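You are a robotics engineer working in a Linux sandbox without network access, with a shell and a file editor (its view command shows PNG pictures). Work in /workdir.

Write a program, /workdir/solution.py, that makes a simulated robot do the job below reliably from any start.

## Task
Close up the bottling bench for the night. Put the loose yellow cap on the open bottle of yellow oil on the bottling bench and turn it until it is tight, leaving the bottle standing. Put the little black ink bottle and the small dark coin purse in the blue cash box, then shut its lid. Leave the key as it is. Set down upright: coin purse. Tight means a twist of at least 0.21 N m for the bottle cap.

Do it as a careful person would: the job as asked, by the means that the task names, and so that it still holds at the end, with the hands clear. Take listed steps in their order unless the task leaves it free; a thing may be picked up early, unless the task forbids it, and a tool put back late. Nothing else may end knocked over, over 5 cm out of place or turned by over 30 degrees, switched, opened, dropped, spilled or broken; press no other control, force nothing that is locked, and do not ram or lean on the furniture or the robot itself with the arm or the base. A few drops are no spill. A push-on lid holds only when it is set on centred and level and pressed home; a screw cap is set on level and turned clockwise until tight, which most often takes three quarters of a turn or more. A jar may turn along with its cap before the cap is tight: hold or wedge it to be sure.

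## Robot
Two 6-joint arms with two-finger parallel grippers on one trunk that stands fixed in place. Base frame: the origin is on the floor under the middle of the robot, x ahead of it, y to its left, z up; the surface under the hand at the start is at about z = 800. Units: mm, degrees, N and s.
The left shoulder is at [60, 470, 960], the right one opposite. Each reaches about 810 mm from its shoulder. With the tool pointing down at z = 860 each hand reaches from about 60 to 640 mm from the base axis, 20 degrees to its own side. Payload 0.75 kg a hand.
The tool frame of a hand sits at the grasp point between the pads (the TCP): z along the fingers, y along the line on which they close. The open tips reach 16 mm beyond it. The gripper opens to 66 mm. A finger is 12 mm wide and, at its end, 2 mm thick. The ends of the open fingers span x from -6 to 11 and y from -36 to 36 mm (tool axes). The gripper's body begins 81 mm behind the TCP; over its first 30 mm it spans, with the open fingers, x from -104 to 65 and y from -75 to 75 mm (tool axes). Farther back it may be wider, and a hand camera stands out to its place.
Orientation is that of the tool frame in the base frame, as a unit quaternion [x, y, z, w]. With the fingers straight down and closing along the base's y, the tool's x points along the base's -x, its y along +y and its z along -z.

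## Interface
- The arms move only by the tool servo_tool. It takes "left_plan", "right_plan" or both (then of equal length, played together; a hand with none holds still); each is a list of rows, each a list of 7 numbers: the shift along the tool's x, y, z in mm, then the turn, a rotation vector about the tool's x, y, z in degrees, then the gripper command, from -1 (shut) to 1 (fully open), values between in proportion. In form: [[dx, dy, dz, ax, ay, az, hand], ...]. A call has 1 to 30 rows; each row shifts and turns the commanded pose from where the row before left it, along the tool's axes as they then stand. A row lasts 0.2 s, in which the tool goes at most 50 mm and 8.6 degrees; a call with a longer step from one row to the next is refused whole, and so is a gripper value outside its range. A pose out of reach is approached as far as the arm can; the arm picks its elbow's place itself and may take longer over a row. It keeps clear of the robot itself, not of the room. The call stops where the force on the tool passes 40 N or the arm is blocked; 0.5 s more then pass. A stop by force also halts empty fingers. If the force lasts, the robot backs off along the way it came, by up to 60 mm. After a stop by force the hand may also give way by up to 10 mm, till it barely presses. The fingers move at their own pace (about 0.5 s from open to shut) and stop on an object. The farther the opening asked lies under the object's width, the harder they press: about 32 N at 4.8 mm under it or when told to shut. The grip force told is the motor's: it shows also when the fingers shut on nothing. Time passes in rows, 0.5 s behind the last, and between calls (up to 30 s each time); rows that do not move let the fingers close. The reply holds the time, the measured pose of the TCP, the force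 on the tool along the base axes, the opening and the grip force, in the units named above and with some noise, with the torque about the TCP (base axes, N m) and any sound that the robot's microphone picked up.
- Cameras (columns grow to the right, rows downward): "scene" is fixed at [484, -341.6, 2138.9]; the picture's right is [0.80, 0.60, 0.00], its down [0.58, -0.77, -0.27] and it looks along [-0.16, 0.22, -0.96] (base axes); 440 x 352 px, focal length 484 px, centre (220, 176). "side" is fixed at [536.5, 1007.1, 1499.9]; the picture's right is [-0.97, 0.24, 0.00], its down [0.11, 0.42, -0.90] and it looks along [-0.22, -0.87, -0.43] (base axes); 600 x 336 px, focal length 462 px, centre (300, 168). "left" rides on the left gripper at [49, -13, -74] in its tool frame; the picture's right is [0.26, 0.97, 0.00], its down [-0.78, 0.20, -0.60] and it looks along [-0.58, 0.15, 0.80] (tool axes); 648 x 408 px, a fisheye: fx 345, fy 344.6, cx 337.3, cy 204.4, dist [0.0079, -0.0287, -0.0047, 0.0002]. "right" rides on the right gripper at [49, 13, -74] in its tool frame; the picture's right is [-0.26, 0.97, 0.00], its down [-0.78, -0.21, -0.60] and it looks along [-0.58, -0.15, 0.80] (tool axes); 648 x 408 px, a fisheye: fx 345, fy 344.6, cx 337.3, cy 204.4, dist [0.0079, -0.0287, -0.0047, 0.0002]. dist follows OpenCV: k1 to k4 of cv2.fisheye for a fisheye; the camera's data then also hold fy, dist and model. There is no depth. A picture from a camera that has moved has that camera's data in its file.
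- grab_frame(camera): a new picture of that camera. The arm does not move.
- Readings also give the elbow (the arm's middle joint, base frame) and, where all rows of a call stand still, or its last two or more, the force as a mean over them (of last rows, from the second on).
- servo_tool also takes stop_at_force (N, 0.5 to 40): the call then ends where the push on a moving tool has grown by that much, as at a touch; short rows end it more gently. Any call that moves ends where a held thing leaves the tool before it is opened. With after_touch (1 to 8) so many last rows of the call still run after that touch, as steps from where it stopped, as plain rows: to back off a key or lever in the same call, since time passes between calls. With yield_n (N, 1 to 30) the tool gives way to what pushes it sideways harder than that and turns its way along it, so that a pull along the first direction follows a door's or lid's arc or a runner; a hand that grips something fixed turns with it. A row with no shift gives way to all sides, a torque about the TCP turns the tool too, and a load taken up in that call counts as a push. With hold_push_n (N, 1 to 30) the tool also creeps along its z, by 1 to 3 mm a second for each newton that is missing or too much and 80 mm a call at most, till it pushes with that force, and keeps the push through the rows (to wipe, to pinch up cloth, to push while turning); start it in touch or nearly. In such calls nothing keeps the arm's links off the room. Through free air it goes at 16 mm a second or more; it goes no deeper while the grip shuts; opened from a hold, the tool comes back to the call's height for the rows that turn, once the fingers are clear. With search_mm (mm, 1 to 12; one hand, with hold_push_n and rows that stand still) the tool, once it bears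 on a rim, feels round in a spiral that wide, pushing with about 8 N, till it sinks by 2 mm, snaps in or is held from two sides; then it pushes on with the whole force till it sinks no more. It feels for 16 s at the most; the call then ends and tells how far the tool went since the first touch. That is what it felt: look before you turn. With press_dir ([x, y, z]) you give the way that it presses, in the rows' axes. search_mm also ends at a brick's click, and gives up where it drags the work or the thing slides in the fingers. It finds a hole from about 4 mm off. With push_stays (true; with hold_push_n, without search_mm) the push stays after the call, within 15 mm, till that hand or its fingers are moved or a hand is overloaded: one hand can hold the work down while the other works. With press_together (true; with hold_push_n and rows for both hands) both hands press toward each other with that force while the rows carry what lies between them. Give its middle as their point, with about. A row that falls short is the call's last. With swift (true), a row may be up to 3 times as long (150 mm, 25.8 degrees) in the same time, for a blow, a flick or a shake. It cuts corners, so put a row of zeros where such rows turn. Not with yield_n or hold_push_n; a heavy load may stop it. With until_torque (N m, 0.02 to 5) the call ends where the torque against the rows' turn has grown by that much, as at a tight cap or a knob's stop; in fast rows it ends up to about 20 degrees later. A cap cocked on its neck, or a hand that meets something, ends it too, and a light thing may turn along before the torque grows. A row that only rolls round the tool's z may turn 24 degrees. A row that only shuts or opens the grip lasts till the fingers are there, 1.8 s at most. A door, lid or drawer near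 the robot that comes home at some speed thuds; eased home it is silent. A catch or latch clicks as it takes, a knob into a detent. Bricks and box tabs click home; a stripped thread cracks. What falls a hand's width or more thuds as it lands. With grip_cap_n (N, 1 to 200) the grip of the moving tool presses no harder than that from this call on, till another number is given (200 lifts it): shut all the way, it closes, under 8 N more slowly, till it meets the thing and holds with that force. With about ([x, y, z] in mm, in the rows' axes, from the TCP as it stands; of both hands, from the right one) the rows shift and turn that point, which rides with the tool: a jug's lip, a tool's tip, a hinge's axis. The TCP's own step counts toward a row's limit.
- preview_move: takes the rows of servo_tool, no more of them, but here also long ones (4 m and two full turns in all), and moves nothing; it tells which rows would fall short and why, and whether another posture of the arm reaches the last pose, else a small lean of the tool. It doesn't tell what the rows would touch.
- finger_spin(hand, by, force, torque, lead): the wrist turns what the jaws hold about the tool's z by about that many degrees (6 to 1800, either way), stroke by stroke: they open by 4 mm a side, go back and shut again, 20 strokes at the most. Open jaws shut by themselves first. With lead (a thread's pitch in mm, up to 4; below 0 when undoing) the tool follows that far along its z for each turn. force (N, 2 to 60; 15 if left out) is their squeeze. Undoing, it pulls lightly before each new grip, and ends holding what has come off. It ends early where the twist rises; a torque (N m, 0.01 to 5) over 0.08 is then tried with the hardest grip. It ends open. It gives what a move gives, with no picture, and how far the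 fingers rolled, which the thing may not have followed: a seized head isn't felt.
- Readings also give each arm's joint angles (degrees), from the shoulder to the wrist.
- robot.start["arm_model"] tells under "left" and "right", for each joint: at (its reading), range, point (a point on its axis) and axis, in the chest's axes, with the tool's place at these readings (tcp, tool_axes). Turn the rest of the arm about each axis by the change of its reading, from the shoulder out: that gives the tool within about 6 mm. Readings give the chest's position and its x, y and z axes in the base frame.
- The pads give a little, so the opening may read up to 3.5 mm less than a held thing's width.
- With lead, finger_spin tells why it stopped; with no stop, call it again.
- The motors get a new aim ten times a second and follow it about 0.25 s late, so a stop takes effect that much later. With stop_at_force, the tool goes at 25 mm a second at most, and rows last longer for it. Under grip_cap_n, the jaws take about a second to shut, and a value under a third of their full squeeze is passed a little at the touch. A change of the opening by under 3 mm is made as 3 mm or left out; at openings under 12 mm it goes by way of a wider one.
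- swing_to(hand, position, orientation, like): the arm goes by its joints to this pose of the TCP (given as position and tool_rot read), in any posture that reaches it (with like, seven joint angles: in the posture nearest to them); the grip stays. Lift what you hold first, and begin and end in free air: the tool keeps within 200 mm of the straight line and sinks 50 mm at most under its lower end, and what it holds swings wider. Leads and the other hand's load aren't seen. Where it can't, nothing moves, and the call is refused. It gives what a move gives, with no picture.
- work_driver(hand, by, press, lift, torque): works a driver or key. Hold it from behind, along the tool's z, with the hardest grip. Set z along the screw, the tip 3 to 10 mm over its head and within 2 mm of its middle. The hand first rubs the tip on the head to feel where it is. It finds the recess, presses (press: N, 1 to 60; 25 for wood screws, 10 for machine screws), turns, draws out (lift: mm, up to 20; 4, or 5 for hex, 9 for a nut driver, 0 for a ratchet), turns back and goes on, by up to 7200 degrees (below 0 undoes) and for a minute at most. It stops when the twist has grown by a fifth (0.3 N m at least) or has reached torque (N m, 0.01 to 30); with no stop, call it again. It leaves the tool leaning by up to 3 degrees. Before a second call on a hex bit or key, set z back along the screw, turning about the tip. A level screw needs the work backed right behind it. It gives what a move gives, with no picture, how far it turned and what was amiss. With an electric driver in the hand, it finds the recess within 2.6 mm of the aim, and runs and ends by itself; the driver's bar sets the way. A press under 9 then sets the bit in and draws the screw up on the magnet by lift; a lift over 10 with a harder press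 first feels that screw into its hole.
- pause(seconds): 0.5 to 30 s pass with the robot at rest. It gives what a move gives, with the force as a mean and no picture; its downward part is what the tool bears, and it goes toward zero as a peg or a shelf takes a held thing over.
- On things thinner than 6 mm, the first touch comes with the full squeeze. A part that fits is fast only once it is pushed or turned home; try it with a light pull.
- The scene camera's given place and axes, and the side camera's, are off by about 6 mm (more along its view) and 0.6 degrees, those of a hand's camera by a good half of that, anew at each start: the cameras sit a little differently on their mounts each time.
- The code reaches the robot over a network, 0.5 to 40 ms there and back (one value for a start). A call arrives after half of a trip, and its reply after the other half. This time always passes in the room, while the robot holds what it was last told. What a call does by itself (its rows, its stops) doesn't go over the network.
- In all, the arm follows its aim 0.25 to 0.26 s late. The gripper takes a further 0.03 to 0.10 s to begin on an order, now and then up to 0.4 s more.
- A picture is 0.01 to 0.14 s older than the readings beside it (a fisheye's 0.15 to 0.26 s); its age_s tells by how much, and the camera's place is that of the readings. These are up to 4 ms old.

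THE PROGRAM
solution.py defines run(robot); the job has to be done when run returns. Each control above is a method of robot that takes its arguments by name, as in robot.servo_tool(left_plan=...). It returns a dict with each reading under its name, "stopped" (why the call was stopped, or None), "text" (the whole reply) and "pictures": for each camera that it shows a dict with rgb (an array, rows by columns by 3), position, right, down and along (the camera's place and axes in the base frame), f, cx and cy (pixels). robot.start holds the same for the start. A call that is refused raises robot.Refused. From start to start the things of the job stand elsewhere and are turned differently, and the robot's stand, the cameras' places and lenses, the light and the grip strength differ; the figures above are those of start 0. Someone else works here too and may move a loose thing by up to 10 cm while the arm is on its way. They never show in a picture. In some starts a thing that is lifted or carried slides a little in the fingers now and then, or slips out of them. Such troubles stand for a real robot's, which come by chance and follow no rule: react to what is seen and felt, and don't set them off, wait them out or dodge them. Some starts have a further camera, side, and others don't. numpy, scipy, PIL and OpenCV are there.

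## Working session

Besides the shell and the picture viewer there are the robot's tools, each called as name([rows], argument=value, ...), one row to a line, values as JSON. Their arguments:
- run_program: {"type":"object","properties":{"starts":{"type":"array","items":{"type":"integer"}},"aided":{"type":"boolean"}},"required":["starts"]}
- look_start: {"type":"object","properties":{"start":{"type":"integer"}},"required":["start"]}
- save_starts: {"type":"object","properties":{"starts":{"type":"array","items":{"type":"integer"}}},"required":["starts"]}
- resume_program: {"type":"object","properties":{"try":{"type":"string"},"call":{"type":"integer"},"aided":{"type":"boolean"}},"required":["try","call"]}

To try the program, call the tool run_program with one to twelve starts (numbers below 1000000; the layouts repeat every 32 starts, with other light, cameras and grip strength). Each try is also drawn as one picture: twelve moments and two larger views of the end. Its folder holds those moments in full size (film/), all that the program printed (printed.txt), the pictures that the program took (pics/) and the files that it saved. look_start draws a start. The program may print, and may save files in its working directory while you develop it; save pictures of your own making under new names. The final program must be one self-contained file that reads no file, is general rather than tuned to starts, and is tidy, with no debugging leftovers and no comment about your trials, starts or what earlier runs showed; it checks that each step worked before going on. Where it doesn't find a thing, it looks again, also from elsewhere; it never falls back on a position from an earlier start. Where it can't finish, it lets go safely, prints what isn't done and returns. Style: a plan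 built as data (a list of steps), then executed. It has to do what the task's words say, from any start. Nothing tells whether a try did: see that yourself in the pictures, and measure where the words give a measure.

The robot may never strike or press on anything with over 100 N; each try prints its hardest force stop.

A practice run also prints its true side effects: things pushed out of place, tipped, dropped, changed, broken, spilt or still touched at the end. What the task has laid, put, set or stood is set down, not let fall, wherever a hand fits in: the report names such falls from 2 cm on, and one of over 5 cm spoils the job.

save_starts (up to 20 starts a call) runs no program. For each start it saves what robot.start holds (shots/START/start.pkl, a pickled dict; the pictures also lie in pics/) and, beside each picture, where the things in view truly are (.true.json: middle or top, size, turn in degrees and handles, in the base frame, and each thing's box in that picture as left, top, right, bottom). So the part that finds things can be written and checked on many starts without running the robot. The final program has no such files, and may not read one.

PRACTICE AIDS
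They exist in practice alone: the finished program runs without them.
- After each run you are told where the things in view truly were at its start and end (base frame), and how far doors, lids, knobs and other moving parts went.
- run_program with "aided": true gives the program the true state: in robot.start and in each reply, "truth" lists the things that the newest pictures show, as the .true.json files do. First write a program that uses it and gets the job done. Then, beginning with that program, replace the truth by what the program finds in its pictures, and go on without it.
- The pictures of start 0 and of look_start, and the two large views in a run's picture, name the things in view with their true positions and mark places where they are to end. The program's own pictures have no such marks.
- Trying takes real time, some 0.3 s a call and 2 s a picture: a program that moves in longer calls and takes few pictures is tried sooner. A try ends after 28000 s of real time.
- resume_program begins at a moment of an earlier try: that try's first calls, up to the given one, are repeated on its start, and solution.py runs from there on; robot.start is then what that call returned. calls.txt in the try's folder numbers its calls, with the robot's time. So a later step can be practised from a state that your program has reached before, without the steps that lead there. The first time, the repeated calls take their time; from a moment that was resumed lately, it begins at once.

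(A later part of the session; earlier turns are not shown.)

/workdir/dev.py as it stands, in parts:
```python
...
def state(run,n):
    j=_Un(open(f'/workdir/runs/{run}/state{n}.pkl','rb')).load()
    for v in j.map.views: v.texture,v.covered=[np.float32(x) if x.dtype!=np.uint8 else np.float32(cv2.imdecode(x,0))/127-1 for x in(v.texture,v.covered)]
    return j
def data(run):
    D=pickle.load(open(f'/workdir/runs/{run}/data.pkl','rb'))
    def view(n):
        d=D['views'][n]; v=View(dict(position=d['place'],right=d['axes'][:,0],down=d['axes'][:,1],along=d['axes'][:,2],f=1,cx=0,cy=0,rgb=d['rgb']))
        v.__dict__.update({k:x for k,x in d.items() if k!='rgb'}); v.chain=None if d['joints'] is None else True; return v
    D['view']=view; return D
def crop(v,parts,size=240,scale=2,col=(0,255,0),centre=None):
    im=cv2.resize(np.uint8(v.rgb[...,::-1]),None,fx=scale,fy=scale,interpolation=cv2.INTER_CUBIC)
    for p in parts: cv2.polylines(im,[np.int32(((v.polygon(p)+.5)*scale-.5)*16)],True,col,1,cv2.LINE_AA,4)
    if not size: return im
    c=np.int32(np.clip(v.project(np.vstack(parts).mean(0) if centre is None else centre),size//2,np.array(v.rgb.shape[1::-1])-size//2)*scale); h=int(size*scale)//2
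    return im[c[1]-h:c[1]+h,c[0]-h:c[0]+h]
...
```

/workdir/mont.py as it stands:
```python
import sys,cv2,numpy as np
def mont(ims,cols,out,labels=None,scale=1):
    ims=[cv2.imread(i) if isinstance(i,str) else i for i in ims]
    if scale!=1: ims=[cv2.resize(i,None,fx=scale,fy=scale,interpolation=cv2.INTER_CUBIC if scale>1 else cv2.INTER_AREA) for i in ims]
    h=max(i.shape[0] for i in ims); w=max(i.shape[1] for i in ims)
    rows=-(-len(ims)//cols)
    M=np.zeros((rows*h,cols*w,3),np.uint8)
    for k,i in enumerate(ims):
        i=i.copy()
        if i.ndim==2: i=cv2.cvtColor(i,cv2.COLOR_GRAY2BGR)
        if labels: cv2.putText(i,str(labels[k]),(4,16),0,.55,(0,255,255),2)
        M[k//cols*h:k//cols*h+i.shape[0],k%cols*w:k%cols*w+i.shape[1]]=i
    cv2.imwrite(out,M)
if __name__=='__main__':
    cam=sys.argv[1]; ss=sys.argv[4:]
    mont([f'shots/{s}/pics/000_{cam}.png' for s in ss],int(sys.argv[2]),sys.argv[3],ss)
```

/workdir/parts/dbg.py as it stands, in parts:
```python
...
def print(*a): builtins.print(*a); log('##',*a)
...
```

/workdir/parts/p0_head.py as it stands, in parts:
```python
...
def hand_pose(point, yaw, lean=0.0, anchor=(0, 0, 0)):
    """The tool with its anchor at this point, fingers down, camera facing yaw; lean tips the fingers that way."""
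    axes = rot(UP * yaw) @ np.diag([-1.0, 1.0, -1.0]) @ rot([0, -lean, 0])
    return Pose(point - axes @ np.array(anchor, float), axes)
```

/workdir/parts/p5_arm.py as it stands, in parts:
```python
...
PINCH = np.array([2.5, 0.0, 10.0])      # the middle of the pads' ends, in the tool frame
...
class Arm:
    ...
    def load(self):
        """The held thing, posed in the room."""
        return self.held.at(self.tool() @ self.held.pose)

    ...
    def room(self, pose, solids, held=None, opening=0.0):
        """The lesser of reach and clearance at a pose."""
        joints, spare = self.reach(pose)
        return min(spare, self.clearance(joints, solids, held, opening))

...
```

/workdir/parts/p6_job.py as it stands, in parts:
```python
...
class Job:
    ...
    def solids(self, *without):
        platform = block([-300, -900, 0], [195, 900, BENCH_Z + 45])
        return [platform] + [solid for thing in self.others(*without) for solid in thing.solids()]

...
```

```bash
cd /workdir; cat parts/p0_head.py; grep -n "def hand_pose" -A12 parts/*.py | head -30; ls shots | head -50; python3 - <<'E'
import json,glob
f=sorted(glob.glob('shots/0/pics/*scene*.true.json')+glob.glob('shots/0/*scene*.true.json'))[0]
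d=json.load(open(f))
for t in (d if isinstance(d,list) else d.get('things',d)):
    print(t)
E
```

```text
"""Close up the bottling bench: cap the oil bottle, stow the ink and the purse, shut the cash box.

Units are mm, degrees, N and N m, in the robot's base frame. The arms' readings are a few mm and
degrees off, so each arm first calibrates itself on the bench's wood grain. Things are then found by
fitting their outlines, moves are checked against a model of the bench, and every step is verified.
"""
import contextlib
import copy
import functools
import itertools
from collections import namedtuple

import cv2
import numpy as np
from scipy.optimize import differential_evolution
from scipy.spatial.transform import Rotation

BENCH_Z = 800.0
UP = np.array([0.0, 0.0, 1.0])


class Failed(Exception):
    """A step did not work; the message says what was seen or felt."""


# ---------------------------------------------------------------- geometry

def rot(vector):
    """Rotation matrix of a rotation vector."""
    return cv2.Rodrigues(np.radians(np.asarray(vector, float)))[0]


def rotvec(matrix):
    return Rotation.from_matrix(matrix).as_rotvec(degrees=True)


def norm(vectors):
    return np.linalg.norm(vectors, axis=-1)


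def wrap(angle, period=360.0):
    return (angle + period / 2) % period - period / 2


def bearing(vector):
    return np.degrees(np.arctan2(vector[1], vector[0]))


def towards(angle):
    """Level unit vector with this bearing."""
    return np.array([np.cos(np.radians(angle)), np.sin(np.radians(angle)), 0.0])


def tilt(matrix):
    """Angle between a frame's z and the vertical."""
    return np.degrees(np.arccos(np.clip(matrix[2, 2], -1, 1)))


def lattice(xs, ys, zs):
    return np.stack(np.meshgrid(xs, ys, zs, indexing="ij"), -1).reshape(-1, 3).astype(float)


def blur(image, sigma):
    return cv2.GaussianBlur(image, (0, 0), sigma)


class Pose(namedtuple("Pose", "place axes")):
    """A frame: its origin, and its axes as columns."""

    def __matmul__(self, inner):
        return Pose(self.outward(inner.place), self.axes @ inner.axes)

    def inverse(self):
        return Pose(-self.place @ self.axes, self.axes.T)

    def outward(self, points):
        return self.place + np.asarray(points, float) @ self.axes.T

    def inward(self, points):
        return (points - self.place) @ self.axes

    def shifted(self, by):
        return Pose(self.place + by, self.axes)

    def turned(self, vector, pivot):
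        return Pose(pivot + rot(vector) @ (self.place - pivot), rot(vector) @ self.axes)

    def toward(self, other, share):
        return Pose(self.place + share * (other.place - self.place),
                    self.axes @ rot(share * rotvec(self.axes.T @ other.axes)))


def standing(x, y, z=BENCH_Z, yaw=0.0):
    return Pose(np.array([x, y, z], float), rot(UP * yaw))


def hand_pose(point, yaw, lean=0.0, anchor=(0, 0, 0)):
    """The tool with its anchor at this point, fingers down, camera facing yaw; lean tips the fingers that way."""
    axes = rot(UP * yaw) @ np.diag([-1.0, 1.0, -1.0]) @ rot([0, -lean, 0])
    return Pose(point - axes @ np.array(anchor, float), axes)


parts/p0_head.py:97:def hand_pose(point, yaw, lean=0.0, anchor=(0, 0, 0)):
parts/p0_head.py-98-    """The tool with its anchor at this point, fingers down, camera facing yaw; lean tips the fingers that way."""
parts/p0_head.py-99-    axes = rot(UP * yaw) @ np.diag([-1.0, 1.0, -1.0]) @ rot([0, -lean, 0])
parts/p0_head.py-100-    return Pose(point - axes @ np.array(anchor, float), axes)
parts/p0_head.py-101-
parts/p0_head.py-102-
0
10
11
12
13
14
15
16
17
18
19
2
20
21
22
23
24
25
26
27
28
29
3
30
31
32
34
35
36
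37
38
39
4
5
6
7
8
9
{'name': 'oil bottle', 'centre': [343.0, -203.0, 912.0], 'size': [63.0, 60.0, 224.0], 'yaw': -93.0, 'tilt': 0, 'foot_top_z': [800.0, 1024.0], 'box': [197, 222, 222, 255]}
{'name': 'coin purse', 'centre': [278.0, 117.0, 832.0], 'size': [70.0, 26.0, 65.0], 'yaw': -82.0, 'tilt': 0, 'foot_top_z': [800.0, 865.0], 'box': [251, 129, 268, 154]}
{'name': 'cash box', 'top': [410.0, 20.0, 804.0], 'size': [244.0, 162.0], 'yaw': -90.0}
{'name': 'ink bottle', 'centre': [450.0, 230.0, 824.0], 'size': [27.0, 27.0, 48.0], 'yaw': -90.0, 'tilt': 0, 'foot_top_z': [800.0, 848.0], 'box': [324, 142, 335, 152]}
{'name': 'cash box lid', 'centre': [497.0, 20.0, 945.0], 'handles': [[460.0, 20.0, 1025.0]], 'moves': 'turns', 'axis': [0.0, 1.0, 0.0], 'pivot': [496.0, 20.0, 855.0], 'now': 76.0, 'shut_open': [0.0, 105.0], 'box': [272, 148, 338, 250]}
{'name': 'cash box key', 'centre': [321.0, 16.0, 830.0], 'handles': [[301.0, 20.0, 832.0]], 'moves': 'turns', 'axis': [1.0, 0.0, 0.0], 'pivot': [326.0, 20.0, 832.0], 'now': 90.0, 'shut_open': [0.0, 90.0], 'box': [243, 166, 258, 186]}
{'name': 'cash box', 'centre': [411.0, 20.0, 829.0], 'size': [250.0, 177.0, 58.0], 'yaw': -90.0, 'tilt': 0, 'foot_top_z': [800.0, 858.0], 'box': [228, 142, 315, 247]}
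{'name': 'lid', 'centre': [450.0, 230.0, 845.0], 'size': [18.0, 18.0, 12.0], 'yaw': -90.0, 'tilt': 0, 'foot_top_z': [839.0, 851.0], 'box': [328, 140, 335, 147]}
{'name': 'bottle cap', 'centre': [370.0, -300.0, 807.0], 'size': [31.0, 31.0, 15.0], 'yaw': -90.0, 'tilt': 0, 'foot_top_z': [800.0, 815.0], 'box': [191, 272, 203, 284]}
{'name': 'clear key', 'centre': [542.0, 66.0, 817.0], 'handles': [[542.0, 66.0, 819.0]], 'moves': 'slides', 'axis': [0.0, 0.0, -1.0], 'now': -0.0, 'shut_open': [0.0, 2.0], 'box': [320, 205, 328, 214]}
{'name': '0 key', 'centre': [542.0, 42.0, 817.0], 'handles': [[542.0, 42.0, 819.0]], 'moves': 'slides', 'axis': [0.0, 0.0, -1.0], 'now': -0.0, 'shut_open': [0.0, 2.0], 'box': [315, 212, 324, 220]}
{'name': 'equals key', 'centre': [542.0, 18.0, 817.0], 'handles': [[542.0, 18.0, 819.0]], 'moves': 'slides', 'axis': [0.0, 0.0, -1.0], 'now': -0.0, 'shut_open': [0.0, 2.0], 'box': [310, 219, 319, 227]}
{'name': 'plus key', 'centre': [542.0, -6.0, 817.0], 'handles': [[542.0, -6.0, 819.0]], 'moves': 'slides', 'axis': [0.0, 0.0, -1.0], 'now': -0.0, 'shut_open': [0.0, 2.0], 'box': [306, 225, 314, 234]}
{'name': 'kitchen scale tare button', 'centre': [551.0, 162.0, 819.0], 'handles': [[551.0, 162.0, 821.0]], 'moves': 'slides', 'axis': [0.0, 0.0, -1.0], 'now': -0.0, 'shut_open': [0.0, 2.0], 'box': [343, 182, 349, 188]}
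{'name': '1 key', 'centre': [565.0, 66.0, 817.0], 'handles': [[565.0, 66.0, 819.0]], 'moves': 'slides', 'axis': [0.0, 0.0, -1.0], 'now': -0.0, 'shut_open': [0.0, 2.0], 'box': [327, 210, 335, 219]}
{'name': '2 key', 'centre': [565.0, 42.0, 817.0], 'handles': [[565.0, 42.0, 819.0]], 'moves': 'slides', 'axis': [0.0, 0.0, -1.0], 'now': -0.0, 'shut_open': [0.0, 2.0], 'box': [322, 217, 331, 225]}
```

```bash
cd /workdir; grep -n "def bare_wood" -A22 parts/p3_map.py; cat parts/p1_kin.py; cat parts/dbg.py; cat parts/exp10.py; cat dev.py
```

```text
134:    def bare_wood(self, vacated):
135-        """A function that tells how far a place lies within bare wood; the spot around one point counts as bare."""
136-        bare = (sum(view.covered for view in self.views) >= 3) | (norm(self.grid[..., :2] - vacated[:2]) < 45)
137-        depths = cv2.distanceTransform(np.pad(np.uint8(bare)[1:-1, 1:-1], 1), cv2.DIST_L2, 5) * self.CELL
138-        return lambda place: depths[tuple(np.int32((place - self.grid[0, 0])[:2] / self.CELL))]
139-
140-    def neighbours(self, view, count):
141-        others = [other for other in self.views if other is not view]
142-        return sorted(others, key=lambda other: -(other.covered[::4, ::4] * view.covered[::4, ::4]).sum())[:count]
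143-
144-    def agreement(self, links):
145-        """How many of the links' patches agree with the poses, and what share of all that is."""
146-        good = np.concatenate([norm(self.misfit(link)[0]) < 2.5 for link in links] + [[False]])
147-        return good.sum(), good.mean()
148-
149-    def calibrate(self, views):
150-        """Take in one arm's pictures from a round over the bench; tells whether they agree."""
151-        chain, earlier = views[0].chain, self.links
152-        self.mounts[chain] = fit_mount(views)
153-        chain.error[Chain.MOUNT] = self.mounts[chain][0]
154-        for view in views:
155-            view.follow_hand()
156-        self.views += views
# ---------------------------------------------------------------- kinematics

class Chain:
    """One arm's kinematics, and the errors that part its readings from the truth."""

    JOINTS = [0, 1, 3, 4, 5, 6]
    # Errors: six joint offsets, sag of shoulder and elbow, shift of the base, shift and turn of the camera.
    OFFSET, SAG, BASE, MOUNT = slice(0, 6), slice(6, 8), slice(8, 11), slice(11, 17)
    SPREAD = np.array([1.5, 1.0, 1.5, 4.0, 3.0, 3.0, 0.5, 0.7, 3.0, 3.0, 3.0, 3.0, 3.0, 3.0, 0.4, 0.4, 0.4])

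    def __init__(self, start, side):
        model = start["arm_model"][side]
        chest, axes = np.array(start["chest position"]), np.array(start["chest axes"])
        self.limits = np.array(model["range"])[self.JOINTS]
        self.points = chest + np.array(model["point"])[self.JOINTS] @ axes
        self.axes = np.array(model["axis"])[self.JOINTS] @ axes
        self.tcp = chest + np.array(model["tcp"]) @ axes
        self.tool = rot(rotvec((np.array(model["tool_axes"]) @ axes).T))
        self.tcp, self.tool, self.axes, self.points = self.forward(-np.array(model["at"])[self.JOINTS])
        self.shoulder = self.points[1]
        upper, fore = self.points[2] - self.points[1], self.points[4] - self.points[2]
        self.lengths = norm(upper), norm(fore), norm(self.tcp - self.points[4])
        self.pitches = np.arctan2(upper[0], upper[2]), np.arctan2(fore[0], fore[2])
        self.signs = np.sign(self.axes[range(6), [2, 1, 1, 2, 1, 2]])
        self.error = np.zeros(len(self.SPREAD))

    def forward(self, joints):
        """Tool position and axes, and each joint's axis and point."""
        turn, shift, axes, points = np.eye(3), np.zeros(3), [], []
        for axis, point, angle in zip(self.axes, self.points, joints):
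            axes.append(turn @ axis)
            points.append(turn @ point + shift)
            step = rot(axes[-1] * angle)
            turn, shift = step @ turn, step @ (shift - points[-1]) + points[-1]
        return turn @ self.tcp + shift, turn @ self.tool, np.array(axes), np.array(points)

    def inverse(self, position, axes):
        """Elbow-up joint angles, and the reach left over (negative if out of reach)."""
        upper, fore, hand = self.lengths
        wrist = position - hand * axes[:, 2] - self.shoulder
        spare = upper + fore - norm(wrist)
        span = np.clip(norm(wrist), 50.0, upper + fore - 0.01)
        heading, pitch = np.arctan2(wrist[1], wrist[0]), np.arctan2(norm(wrist[:2]), wrist[2])
        rise = pitch - np.arccos((upper ** 2 + span ** 2 - fore ** 2) / (2 * upper * span))
        fall = pitch + np.arccos((fore ** 2 + span ** 2 - upper ** 2) / (2 * fore * span))
        forearm = rot([0, 0, np.degrees(heading)]) @ rot([0, np.degrees(fall - self.pitches[1]), 0])
        rest = forearm.T @ axes @ self.tool.T
        joints = [heading, rise - self.pitches[0], fall - self.pitches[1] - rise + self.pitches[0],
                  np.arctan2(rest[1, 2], rest[0, 2]), np.arccos(np.clip(rest[2, 2], -1, 1)),
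                  np.arctan2(rest[2, 1], -rest[2, 0])]
        return np.degrees(joints) * self.signs, spare

    def loads(self, joints):
        """Measures of the arm's own weight about the shoulder and the elbow."""
        points = self.forward(joints)[3]
        out = norm(points[:, :2] - self.shoulder[:2]) / 1000
        out[2] *= np.sign((points[2] - self.shoulder)[:2] @ (points[4] - self.shoulder)[:2])
        weights = np.array([1.0, 1.0, 1.0, 1.5])
        return np.array([weights @ out[2:], weights @ (out[2:] - out[2])])

    def softness(self, joints):
        """How far each motor's aim has to lead its joint to bear the arm's weight, and to overcome its friction."""
        load = self.loads(joints)[0]
        return np.array([0, 0.64 * (1 - load), -0.1, 0, 0, 0]), np.array([0.15, 0.65 + 0.26 * load, 0.3, 0.05, 0.17, 0.12])

    def offsets(self, joints):
        offsets = self.error[self.OFFSET].copy()
        offsets[1:3] += self.error[self.SAG] * self.loads(joints)
        return offsets

    def true_tool(self, joints):
        """Where the tool is when the motors read these angles."""
        position, axes = self.forward(joints + self.offsets(joints))[:2]
        return Pose(position + self.error[self.BASE], axes)

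    def motor_angles(self, position, axes):
        """What the motors read when the tool truly is at this pose."""
        joints = self.inverse(position - self.error[self.BASE], axes)[0]
        return joints - self.offsets(joints)

    def camera(self, view):
        """Modelled place and axes of the hand's camera, and their derivative by the errors."""
        position, tool, axes, points = self.forward(view.joints + self.offsets(view.joints))
        mount = self.error[self.MOUNT]
        place = position + tool @ (view.mount[0] + mount[:3])
        by_joint = np.vstack([np.radians(np.cross(axes, place - points)).T, axes.T])
        slope = np.hstack([by_joint, by_joint[:, 1:3] * self.loads(view.joints), np.eye(6, 3),
                           np.kron(np.eye(2), tool)])
        return place + self.error[self.BASE], tool @ rot(mount[3:]) @ view.mount[1], slope




# ================= development logging
import pickle, time, sys, traceback, builtins, os
np.set_printoptions(suppress=True,linewidth=200)
def log(*a):
    with open('log.txt','a') as f: builtins.print(*[np.round(x,2) if isinstance(x,(np.ndarray,float,np.floating)) else x for x in a],file=f)
def print(*a): builtins.print(*a); log('##',*a)
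JL=[]; PICS=[]; TRUTH={}; NCALL=[0]; JOB=[None]
def _note(r):
    out=[]
    for t in r.get('truth') or []:
        if t['name'] in('oil bottle','bottle cap','ink bottle','coin purse','cash box','cash box lid','cash box key') and 'centre' in t and not(t['name']=='bottle cap' and t['centre'][1]>300):
            v=[t['now']] if 'now' in t else [int(x) for x in t['centre']+[t['yaw'],t['tilt']]]
            if TRUTH.get(t['name'])!=v: TRUTH[t['name']]=v; out.append(t['name'].replace('bottle','').replace('cash box ','').strip()+str(v).replace(',',''))
    return ' '.join(out)
def _wrap(cls,name,after):
    f=getattr(cls,name) if cls else globals()[name]
    @functools.wraps(f)
    def g(*a,**k):
        r=None
        try: r=f(*a,**k); return r
        finally: after(r,*a)
    setattr(cls,name,g) if cls else globals().__setitem__(name,g)
def _where(): return '/'.join([f.name for f in traceback.extract_stack() if f.filename==_where.__code__.co_filename and f.name not in('g','_where','_follow','_look','_fit','run','step','nudge','ease_to','<lambda>','<genexpr>','<module>','main')][-2:])
def _follow(r,a,path,*_):
    JL.append((a.side,_where(),a.aim.copy(),a.joints(),a.held and a.held.name,a.reading('ft_force'),a.reading('ft_torque'))); p=a.tool(); ex=[l for l in a.reply['text'].split('\n') if not l.startswith(('left_','right_','clock','chest','right joints','left joints','stops so far'))]
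    lag=a.read_pose().place-a.chain.forward(a.aim)[0]
    log(NCALL[0],a.side[0],_where(),np.round(p.place,1),'lag',np.int32(np.round(lag)),'J6',round(a.joints()[5]),'F',np.int32(np.round(a.reading('ft_force'))),'Tz',a.reading('ft_torque')[2],'w',a.reading('grip_width'),_note(a.reply),*ex)
_wrap(Arm,'follow',_follow)
def _pack(v): return v if isinstance(v,dict) else {k:(np.uint8(x) if k=='rgb' else x) for k,x in v.__dict__.items() if k not in('red','blue','bright','cold','texture','covered')}
def _look(v,*a):
    if v is not None:
        v.n=len(PICS); v.tag=_where(); PICS.append(v)
        for k,w in enumerate(PICS[:-1]):
            if not isinstance(w,dict) and JOB[0] and JOB[0].map and w not in JOB[0].map.views: PICS[k]=_pack(w)
_wrap(Arm,'look',_look); _wrap(Job,'scene',_look)
FITS=[]
def _fit(r,views,thing,*a):
    if r and len(views)==1 and 'search' not in [f.name for f in traceback.extract_stack()]:
        t=r[0]; FITS.append((views[0].n,t.name,t.parts(),r[1])); log('  fit',views[0].n,_where(),t.name,np.round(t.pose.place,1),'d',np.round(t.middle()-thing.middle(),1),'yaw',round(bearing(t.pose.axes[:,0])),'tilt',round(tilt(t.pose.axes),1),'state',round(t.state,1),'sup',r[1])
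_wrap(None,'fit_outline',_fit)
_wrap(None,'refine',lambda r,*a:r and 'search' not in [f.name for f in traceback.extract_stack()] and log('  refine',r[0].name,r[0].pose.place,r[0].state,r[1]))
_wrap(None,'search',lambda r,*a:r and log('  search',r[0].name,r[0].pose.place,round(bearing(r[0].pose.axes[:,0])),round(tilt(r[0].pose.axes)),r[0].state,r[1]))
_wrap(None,'find_neck',lambda r,v,g:r and log('  neck',v.n,r[0],'d',r[0]-g,r[1],'cam',v.place-r[0]))
_wrap(None,'optimise',lambda r,rate,b,f,*a:log('  opt',f[11:],r,*([] if r is None else [np.round(rate(r)[0])])))
_wrap(BenchMap,'calibrate',lambda r,m,V:log('  cal',r,m.agreement(m.links),V[0].chain.error))
_wrap(Job,'__init__',lambda r,j,robot:(JOB.__setitem__(0,j),log(_note(robot.start))))
_wrap(Job,'measure_load',lambda r,j,a:a.held and log('  held',a.held.middle(),a.held.pose.axes[:,2]*57.3))
class _Pk(pickle.Pickler):
    def persistent_id(self,o):
        if isinstance(o,type) and globals().get(o.__name__) is o and o.__module__==__name__: return o.__name__
        if isinstance(o,_Counted): return 'robot'
class _Un(pickle.Unpickler):
    def persistent_load(self,n): return ROBOT[0] if n=='robot' else globals()[n]
def _vget(v): return {k:(cv2.imencode('.png',np.uint8(np.round(x*127+127)))[1] if k in('texture','covered') else x) for k,x in v.__dict__.items() if k not in('rgb','red','blue','bright','cold','free')} if SAVING else v.__dict__
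View.__getstate__=_vget; SAVING=[]; ROBOT=[None]
def save_state(j):
    SAVING.append(1); _Pk(open(f'state{NCALL[0]}.pkl','wb')).dump(j); SAVING.clear(); log('  saved',NCALL[0])
def load_state(run,n):
    j=_Un(open(f'/workdir/runs/{run}/state{n}.pkl','rb')).load(); NCALL[0]=n; JOB[0]=j
    for v in j.map.views: v.texture,v.covered=[np.float32(x) if x.dtype!=np.uint8 else np.float32(cv2.imdecode(x,0))/127-1 for x in(v.texture,v.covered)]
    return j
class _Counted:
    def __init__(s,r): s._r=r; s.start=r.start; s.Refused=r.Refused
    def __getattr__(s,n):
        def f(**k): NCALL[0]+=1; return getattr(s._r,n)(**k)
        return f
def _stepped(name):
    f=getattr(Job,name)
    def g(j,*a):
        if j.map: save_state(j)
        log('STEP',name,*[x.name for x in a],_note(j.robot.start) if not TRUTH else ''); return f(j,*a)
    return g
_new={}
for _s in PLAN: _new[_s.name]=_s._replace(action=_stepped(_s.action.__name__),needs=[_new[n.name] for n in _s.needs])
PLAN=list(_new.values())
_run=run
def run(robot):
    t0=time.process_time(); robot=ROBOT[0]=_Counted(robot)
    try: _run(robot)
    except Exception: log(traceback.format_exc()); raise
    finally:
        log('cpu',time.process_time()-t0)
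        pickle.dump(dict(views=[{k:(tuple(x) if k=='mount' and x else x) for k,x in _pack(v).items() if k!='chain'} for v in PICS],fits=FITS,joints=JL,start={k:v for k,v in robot.start.items() if k!='pictures'}),open('data.pkl','wb'))
def aim_at(run,call,side):
    L=[int(l.split()[0]) for l in open(f'/workdir/runs/{run}/log.txt') if l.split()[1:2] in(['l'],['r'])]; J=pickle.load(open(f'/workdir/runs/{run}/data.pkl','rb'))['joints']
    return [j[2] for n,j in zip(L,J) if n<=call and j[0]==side][-1]


_done=set(); _rng=[None]
def _upset(name,kind,size,when=lambda *a:True):
    f=getattr(Job,name)
    @functools.wraps(f)
    def g(j,*a):
        if (name,kind) not in _done and when(*a):
            _rng[0]=_rng[0] or np.random.default_rng(int(j.robot.start['left_position'][1]*10))
            _done.add((name,kind)); t=j.things[kind]; d=towards(_rng[0].uniform(90,270))*_rng[0].uniform(*size)
            j.things[kind]=t.at(t.pose.shifted(d).turned(UP*_rng[0].uniform(-25,25),t.pose.place+d)); print('upset',kind.name,np.round(d))
        return f(j,*a)
    setattr(Job,name,g)
_upset('pick',Cap,(20,90),lambda k,*a:k is Cap); _upset('sight_neck',Bottle,(20,90)); _upset('pick',Ink,(20,90),lambda k,*a:k is Ink); _upset('pick',Purse,(20,60),lambda k,*a:k is Purse)
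import os,pickle,time,sys,glob
os.environ.setdefault('OMP_NUM_THREADS','1'); os.environ.setdefault('OPENBLAS_NUM_THREADS','1')
for _p in sorted(glob.glob('/workdir/parts/p[0-9]_*.py')): exec(compile(open(_p).read(),_p,'exec'))
from mont import mont
np.set_printoptions(suppress=True,linewidth=200,precision=2)
def mkview(l,chains):
    v=View(l['pic']); v.tag=l['tag']; v.truth=l.get('truth')
    if l['cam'] in chains:
        s=l['cam']; r=l['r']; c=chains[s]; p=np.array(r[s+'_position'],float); R=Rotation.from_quat(r[s+'_tool_rot']).as_matrix()
        v.ride_on(c,Pose(p,R),r[s+'_grip_width'])
    return v
def tr(T,n):
    x=[t for t in T if t['name']==n and 'centre' in t and not(n=='bottle cap' and t['centre'][1]>300)]; return x[0] if x else None
def load(run):
    D=pickle.load(open(run+'/data.pkl','rb')); chains={s:Chain(D['start'],s) for s in('right','left')}
    V=[mkview(l,chains) for l in D['log']]; T=sum([l['truth'] or [] for l in D['log']],[])
    if not os.path.exists(run+'/cal2.pkl'):
        M=BenchMap(V[0],list(chains.values()))
        for c in chains.values():
            W=[v for v in V if v.chain is c and v.tag=='cal']; t=time.process_time()
            if W: ok=M.calibrate(W); print(run,ok,M.agreement(M.links),c.error[:11],round(time.process_time()-t,1))
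        pickle.dump(([(v.place,v.axes) for v in V],[c.error for c in chains.values()]),open(run+'/cal2.pkl','wb'))
    P,E=pickle.load(open(run+'/cal2.pkl','rb'))
    for c,e in zip(chains.values(),E): c.error=e
    for v,p in zip(V,P):
        if v.chain: v.follow_hand()
        v.place,v.axes=p
    return T,V,chains
RUNS=sorted(glob.glob('/workdir/runs/014_*'),key=lambda s:int(s.split('start')[1]))
def draw(v,things,scale=1,mask=None):
    im=np.uint8(v.rgb[...,::-1]).copy()
    if mask: im[colour_mask(v,mask)&(v.free>0)]//=2; im[...,2][colour_mask(v,mask)&(v.free>0)]+=120
    im=cv2.resize(im,None,fx=scale,fy=scale,interpolation=cv2.INTER_CUBIC)
    for t in things:
        for p in t.parts(): cv2.polylines(im,[np.int32(((v.polygon(p)+.5)*scale-.5)*16)],True,(0,255,0),1,cv2.LINE_AA,4)
    return im
def truthing(T,K): t=tr(T,K.name); return K(standing(*t['centre'][:2],yaw=t['yaw']))
class _Un(pickle.Unpickler):
    def persistent_load(self,n): return None if n=='robot' else globals()[n]
def state(run,n):
    j=_Un(open(f'/workdir/runs/{run}/state{n}.pkl','rb')).load()
    for v in j.map.views: v.texture,v.covered=[np.float32(x) if x.dtype!=np.uint8 else np.float32(cv2.imdecode(x,0))/127-1 for x in(v.texture,v.covered)]
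    return j
def data(run):
    D=pickle.load(open(f'/workdir/runs/{run}/data.pkl','rb'))
    def view(n):
        d=D['views'][n]; v=View(dict(position=d['place'],right=d['axes'][:,0],down=d['axes'][:,1],along=d['axes'][:,2],f=1,cx=0,cy=0,rgb=d['rgb']))
        v.__dict__.update({k:x for k,x in d.items() if k!='rgb'}); v.chain=None if d['joints'] is None else True; return v
    D['view']=view; return D
def crop(v,parts,size=240,scale=2,col=(0,255,0),centre=None):
    im=cv2.resize(np.uint8(v.rgb[...,::-1]),None,fx=scale,fy=scale,interpolation=cv2.INTER_CUBIC)
    for p in parts: cv2.polylines(im,[np.int32(((v.polygon(p)+.5)*scale-.5)*16)],True,col,1,cv2.LINE_AA,4)
    if not size: return im
    c=np.int32(np.clip(v.project(np.vstack(parts).mean(0) if centre is None else centre),size//2,np.array(v.rgb.shape[1::-1])-size//2)*scale); h=int(size*scale)//2
    return im[c[1]-h:c[1]+h,c[0]-h:c[0]+h]
KINDS={K.name:K for K in (Cap,Ink,Purse,Bottle,CashBox)}
def unfit(f):
    K=KINDS[f[1]]; A=K().shape()[0]; B=f[2][0]
    R=Rotation.align_vectors(B-B.mean(0),A-A.mean(0))[0].as_matrix(); return K(Pose(B.mean(0)-R@A.mean(0),R))
def toolof(v): return Pose(v.place,v.axes)@Pose(*v.mount).inverse()
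def survey(r):
    D=data(r); j=state(r,min(int(os.path.basename(p)[5:-4]) for p in glob.glob(f'/workdir/runs/{r}/state*.pkl'))); V=[]
    for w in j.map.views[:17]:
        v=D['view'](w.n); v.chain=w.chain
        if v.chain: v.mount=w.mount; v.follow_hand()
        v.place,v.axes=w.place,w.axes; V.append(v)
    return V,j
```

```bash
cd /workdir; python3 - <<'E'
import cv2,glob,numpy as np
ims=[]
for s in (0,3,7,12,19,30):
    f=sorted(glob.glob(f'shots/{s}/pics/*scene*.png')+glob.glob(f'shots/{s}/*scene*.png'))[0]
    ims.append(cv2.imread(f))
cv2.imwrite('v/a.png',np.vstack([np.hstack(ims[:3]),np.hstack(ims[3:])]))
E
grep -n "##" -B14 runs/040_start145/log.txt | cut -c1-170; grep -n "refine ink\|search ink" runs/040_start145/log.txt
```

```text
314-267 l let_go/grip [431.2 -60.  836.3] lag [ 1  0 -5] J6 120 F [-18  17   0] Tz 0.19 w 40.6 
315-268 l let_go/glide [431.8 -61.1 842.3] lag [ 1 -1 -5] J6 120 F [-15  15  -1] Tz 0.18 w 40.6 
316-269 l let_go/glide [430.  -58.3 836.3] lag [  0   1 -18] J6 120 F [ 11 -12  -3] Tz -0.09 w 40.6 
317-270 l let_go/glide [431.  -60.  845.2] lag [  0   2 -24] J6 121 F [ 18 -20  -2] Tz -0.16 w 40.6 
318-271 l let_go/glide [431.3 -59.  846.8] lag [  0   3 -31] J6 121 F [ 2 -2 -9] Tz 0.15 w 40.6 
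319-272 l let_go/glide [432.2 -60.8 862.1] lag [  2   3 -29] J6 121 F [ 17 -19  -6] Tz 0.07 w 40.6 
320-273 l let_go/glide [432.9 -61.2 871.4] lag [  3   2 -14] J6 121 F [ 8 -7  0] Tz -0.17 w 40.6 
321-274 l let_go/glide [430.7 -61.5 869.7] lag [ 3  1 -8] J6 122 F [-14  16  -4] Tz 0.13 w 40.6 
322-275 l let_go/glide [430.9 -61.6 872.7] lag [ 3  1 -7] J6 122 F [-16  17  -2] Tz 0.19 w 40.6 
323-276 l let_go/glide [432.9 -62.2 884.7] lag [4 0 0] J6 122 F [-21  23  -2] Tz 0.16 w 40.6 
324-277 l let_go/glide [430.6 -59.6 874.1] lag [  4   1 -10] J6 122 F [ 14 -15   2] Tz -0.17 w 40.6 
325-278 l let_go/glide [432.1 -62.1 892.9] lag [  3   1 -12] J6 123 F [ 4 -6  0] Tz -0.06 w 40.6 
326-  fit 33 confirm/refine ink bottle [418.9 -67.  804. ] d [-6.8 -5.9  0. ] yaw -46 tilt 0.0 state 0.0 sup 0.28
327-  refine ink bottle [418.87 -67.01 804.  ] 0.0 0.04
328:## Trying to stow the ink: the ink bottle is not seen where it should be.
--
505-439 r shut_lid/glide [295.3  35.1 899.8] lag [  0  -3 -14] J6 -153 F [ 2 16 -4] Tz -0.32 w 65.9 
506-440 r shut_lid/glide [295.9  37.3 911.7] lag [ -1  -2 -21] J6 -154 F [ 1  0 -8] Tz 0.29 w 65.9 
507-441 r shut_lid/glide [296.   37.5 918. ] lag [ -2  -1 -22] J6 -155 F [ 0  0 -8] Tz 0.26 w 65.9 
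508-442 r shut_lid/glide [296.7  36.8 925.1] lag [ -2   0 -22] J6 -155 F [ 1  8 -7] Tz 0.29 w 65.9 
509-443 r shut_lid/glide [296.7  36.5 930.6] lag [ -2   0 -22] J6 -156 F [ 0  0 -8] Tz 0.36 w 65.9 
510-444 r shut_lid/glide [297.2  36.  939.3] lag [ -2   0 -21] J6 -157 F [ 0  4 -7] Tz 0.4 w 65.9 
511-445 r shut_lid/glide [297.   36.2 944.3] lag [ -2   0 -21] J6 -158 F [ 0  1 -8] Tz 0.31 w 65.9 
512-446 r move_to/sweep [ 397.9 -330.3 1102.4] lag [ 1  2 -4] J6 -71 F [14  6  6] Tz -0.03 w 65.9 
513-448 r move_to/sweep [ 246.8 -501.1 1159.7] lag [ 0 -1 -1] J6 -14 F [9 0 6] Tz -0.02 w 65.9 
514-449 l move_to/sweep [ 403.2  331.5 1096.6] lag [0 4 0] J6 -69 F [-12   6  -7] Tz -0.02 w 40.2 
515-451 l move_to/sweep [ 253.6  502.8 1156.9] lag [ 6  3 -3] J6 -11 F [11  0  7] Tz 0.01 w 40.2 
516-  refine cash box [412.55 -68.24 800.  ] -0.16 0.8
517-  saved 452
518-STEP empty_hands 
519:## The bench is closed up.
33:  search ink bottle [501.64 234.04 800.  ] 0 0 0.0 0.69
254:  fit 29 confirm/refine ink bottle [501.5 233.5 800. ] d [-0.2 -0.5  0. ] yaw 0 tilt 0.0 state 0.0 sup 0.98
255:  refine ink bottle [501.47 233.52 800.  ] 0.0 0.31
265:  fit 30 confirm/refine ink bottle [500.7 233.4 800. ] d [-0.9 -0.6  0. ] yaw 0 tilt 0.0 state 0.0 sup 0.92
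266:  refine ink bottle [500.72 233.44 800.  ] 0.0 0.14
326:  fit 33 confirm/refine ink bottle [418.9 -67.  804. ] d [-6.8 -5.9  0. ] yaw -46 tilt 0.0 state 0.0 sup 0.28
327:  refine ink bottle [418.87 -67.01 804.  ] 0.0 0.04
362:  refine ink bottle [433.56 -74.46 804.  ] 0.0 0.62
```

View /workdir/v/a.png

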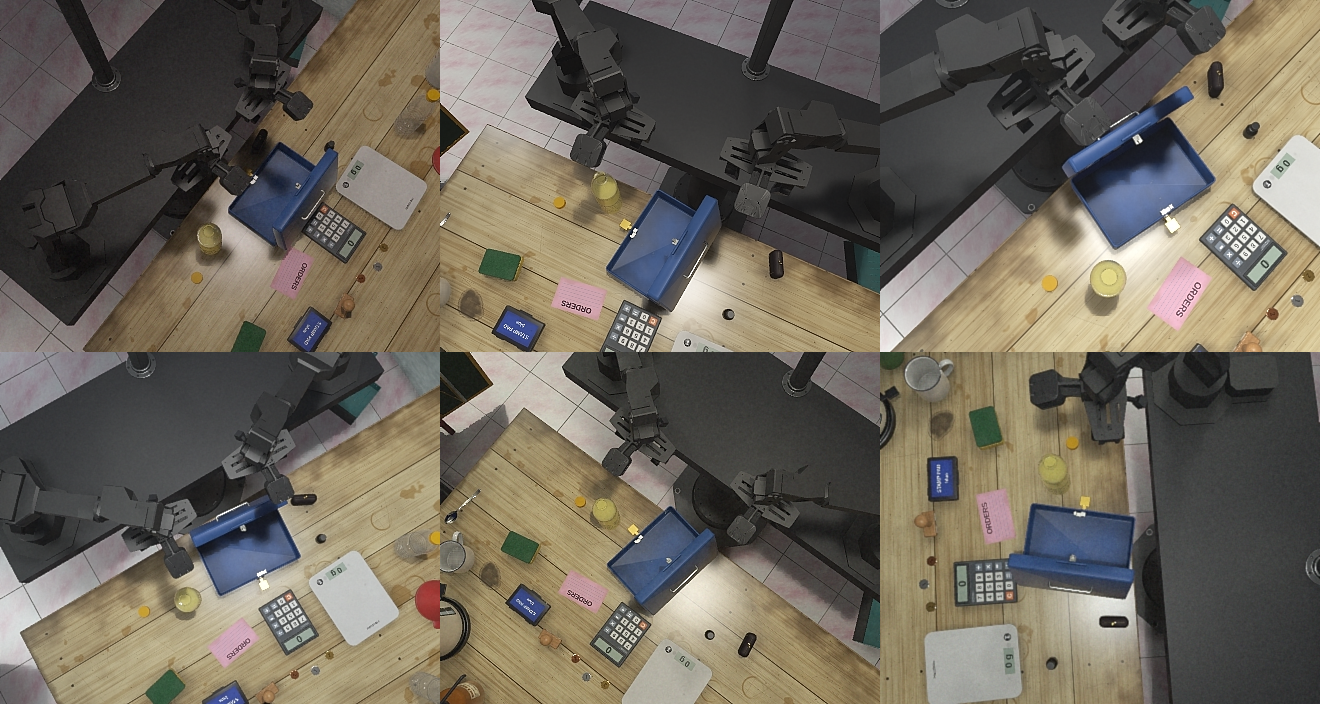

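```bash
cd /workdir; cat > t40.py <<'E'
from dev import *
j=state('040_start147',336); a=j.arms[1]; S=np.array(j.solids(Ink,Purse))
print(a.chain.limits.T)
for p in ([330,400],[400,400],[480,400]):
  for h in (13,):
    print(p,h)
    for lean in (-45,-38,-30,30,45,52):
        print(lean,[int(a.room(hand_pose(np.array([*p,800+h]),d+(180 if lean<0 else 0),lean,PINCH),S,None,40)) for d in range(-180,180,30)])
E
python3 t40.py; sed -n 275,313p runs/040_start145/log.txt | grep -v "^  fit" | cut -c1-150
```

```text
[[-175. -104.    2. -175. -105. -175.]
 [ 175.   70.  178.  175.  126.  175.]]
[330, 400] 13
-45 [-8, -8, -8, -8, -8, -27, -43, -27, -8, -8, -8, -8]
-38 [8, 8, 8, 8, 8, -20, -26, -20, 8, 8, 8, 8]
-30 [28, 28, 28, 28, 28, -8, -12, -1, 28, 28, 28, 28]
30 [0, 37, 37, 37, 37, -9, -13, 37, 37, 37, 37, 0]
45 [-3, 12, 12, 12, 12, 12, 6, 12, 12, 12, 12, -3]
52 [-4, 0, 0, 0, 0, -15, -18, 0, 0, 0, 0, -4]
[400, 400] 13
-45 [-8, -8, -8, -8, -8, -8, -8, -8, -8, -8, -8, -8]
-38 [8, 8, 8, 8, 8, 8, 2, 8, 8, 8, 8, 8]
-30 [28, 28, 28, 28, 28, -5, -20, 28, 28, 28, 28, 28]
30 [-2, 37, 37, 37, 37, -5, -20, 37, 37, 37, 37, 9]
45 [-3, 12, 12, 12, 12, 12, 12, 12, 12, 12, 12, 7]
52 [-3, 0, 0, 0, 0, 0, -4, 0, 0, 0, 0, 0]
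[480, 400] 13
-45 [-8, -8, -8, -8, -8, -8, -8, -9, -8, -8, -8, -8]
-38 [3, 8, 8, 8, 8, 7, -16, 8, 8, 8, 8, 8]
-30 [10, 28, 28, 28, 28, 5, -15, 28, 28, 28, 28, 28]
30 [-2, 37, 37, 37, 37, 6, -13, 37, 37, 37, 37, 20]
45 [-1, 12, 12, 12, 12, 12, 11, 12, 12, 12, 12, 12]
52 [-10, 0, 0, 0, 0, 0, 0, 0, 0, 0, 0, 0]
  held [ 0.71  0.41 13.5 ] [ 23.95  -0.37 -52.06]
  opt put the ink bottle down [ -9.7   -9.82 151.52] [19. 16. 18.]
244 l move_to/sweep [482.7  19.5 905. ] lag [ 4  4 -2] J6 111 F [-15  12  -1] Tz 0.19 w 25.7 
245 l move_to/sweep [430.9 -55.2 871.7] lag [5 1 0] J6 123 F [-21  24  -1] Tz 0.14 w 25.7 
  held [ 0.77  0.4  12.97] [ 23.87  -0.67 -52.09]
247 l set_down/glide [429.5 -53.5 859.8] lag [ 4  2 -5] J6 122 F [  9 -10   3] Tz -0.14 w 25.7 
248 l set_down/glide [429.1 -53.5 850.9] lag [  3   5 -23] J6 121 F [ 22 -24  -2] Tz -0.16 w 25.7 
249 l set_down/glide [428.  -54.9 850.4] lag [  3   5 -28] J6 121 F [ 26 -28  -4] Tz -0.19 w 25.7 
250 l set_down/glide [426.6 -56.6 846.7] lag [  1   4 -28] J6 121 F [ 26 -27  -4] Tz -0.13 w 25.7 
251 l set_down/glide [428.1 -56.7 848.4] lag [  2   3 -18] J6 120 F [-7  9 -5] Tz 0.19 w 25.7 
252 l set_down/lower [427.5 -55.8 845.2] lag [  2   2 -20] J6 120 F [ 19 -22  -2] Tz -0.2 w 25.7 
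253 l set_down/lower [426.4 -55.2 842.6] lag [  1   2 -23] J6 120 F [ 10 -14  -4] Tz 0.07 w 25.7 
254 l set_down/lower [427.  -54.3 843.8] lag [  1   3 -23] J6 120 F [ 2 -2 -5] Tz 0.14 w 25.7 
255 l set_down/lower [427.1 -54.8 842.9] lag [  1   4 -23] J6 120 F [ 8 -9 -3] Tz -0.14 w 25.7 
256 l set_down/lower [427.7 -56.3 843.5] lag [  1   3 -20] J6 120 F [ 18 -19  -2] Tz -0.2 w 25.7 
257 l set_down/lower [427.9 -56.5 840.8] lag [  2   1 -14] J6 120 F [ 15 -16   0] Tz -0.19 w 25.7 
258 l set_down/lower [426.6 -55.1 839.6] lag [  1   1 -11] J6 120 F [-11  12  -2] Tz 0.12 w 25.7 
259 l set_down/lower [427.6 -55.7 838.9] lag [ 2  1 -6] J6 120 F [-1  1  2] Tz -0.22 w 25.7 
260 l set_down/lower [427.3 -55.5 837.2] lag [ 2  0 -1] J6 120 F [-1  1  4] Tz -0.16 w 25.7 
261 l set_down/lower [427.8 -56.  836.3] lag [3 0 2] J6 120 F [-2  0  4] Tz -0.1 w 25.7 
262 l set_down/lower [427.1 -55.4 832.1] lag [ 3 -1  3] J6 120 F [-11  12   4] Tz 0.0 w 25.7 
263 l set_down/lower [427.1 -55.4 832.1] lag [ 3 -1  5] J6 120 F [-11  11   6] Tz -0.15 w 25.7 
264 l set_down/lower [427.5 -56.  832. ] lag [ 3 -2  8] J6 120 F [-9 10  7] Tz -0.17 w 25.7 
265 l set_down/lower [428.7 -58.3 831.9] lag [ 4 -5 12] J6 119 F [ 14 -13  12] Tz -0.28 w 25.7 
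266 l lower/relax [431.7 -61.5 841.8] lag [ 1 -2  0] J6 120 F [-21  23   1] Tz 0.17 w 25.7 
```

```bash
cd /workdir; cat > t41.py <<'E'
from dev import *
D=data('040_start147')
ims=[]
for n in (103,104,105,107):
    v=D['view'](n); f=[f for f in D['fits'] if f[0]==n][0]
    ims.append(crop(v,[],300,2,centre=np.vstack(f[2]).mean(0)))
cv2.imwrite('v/a.png',np.vstack([np.hstack(ims[:2]),np.hstack(ims[2:])]))
E
python3 t41.py
```

```text
(no output)
```

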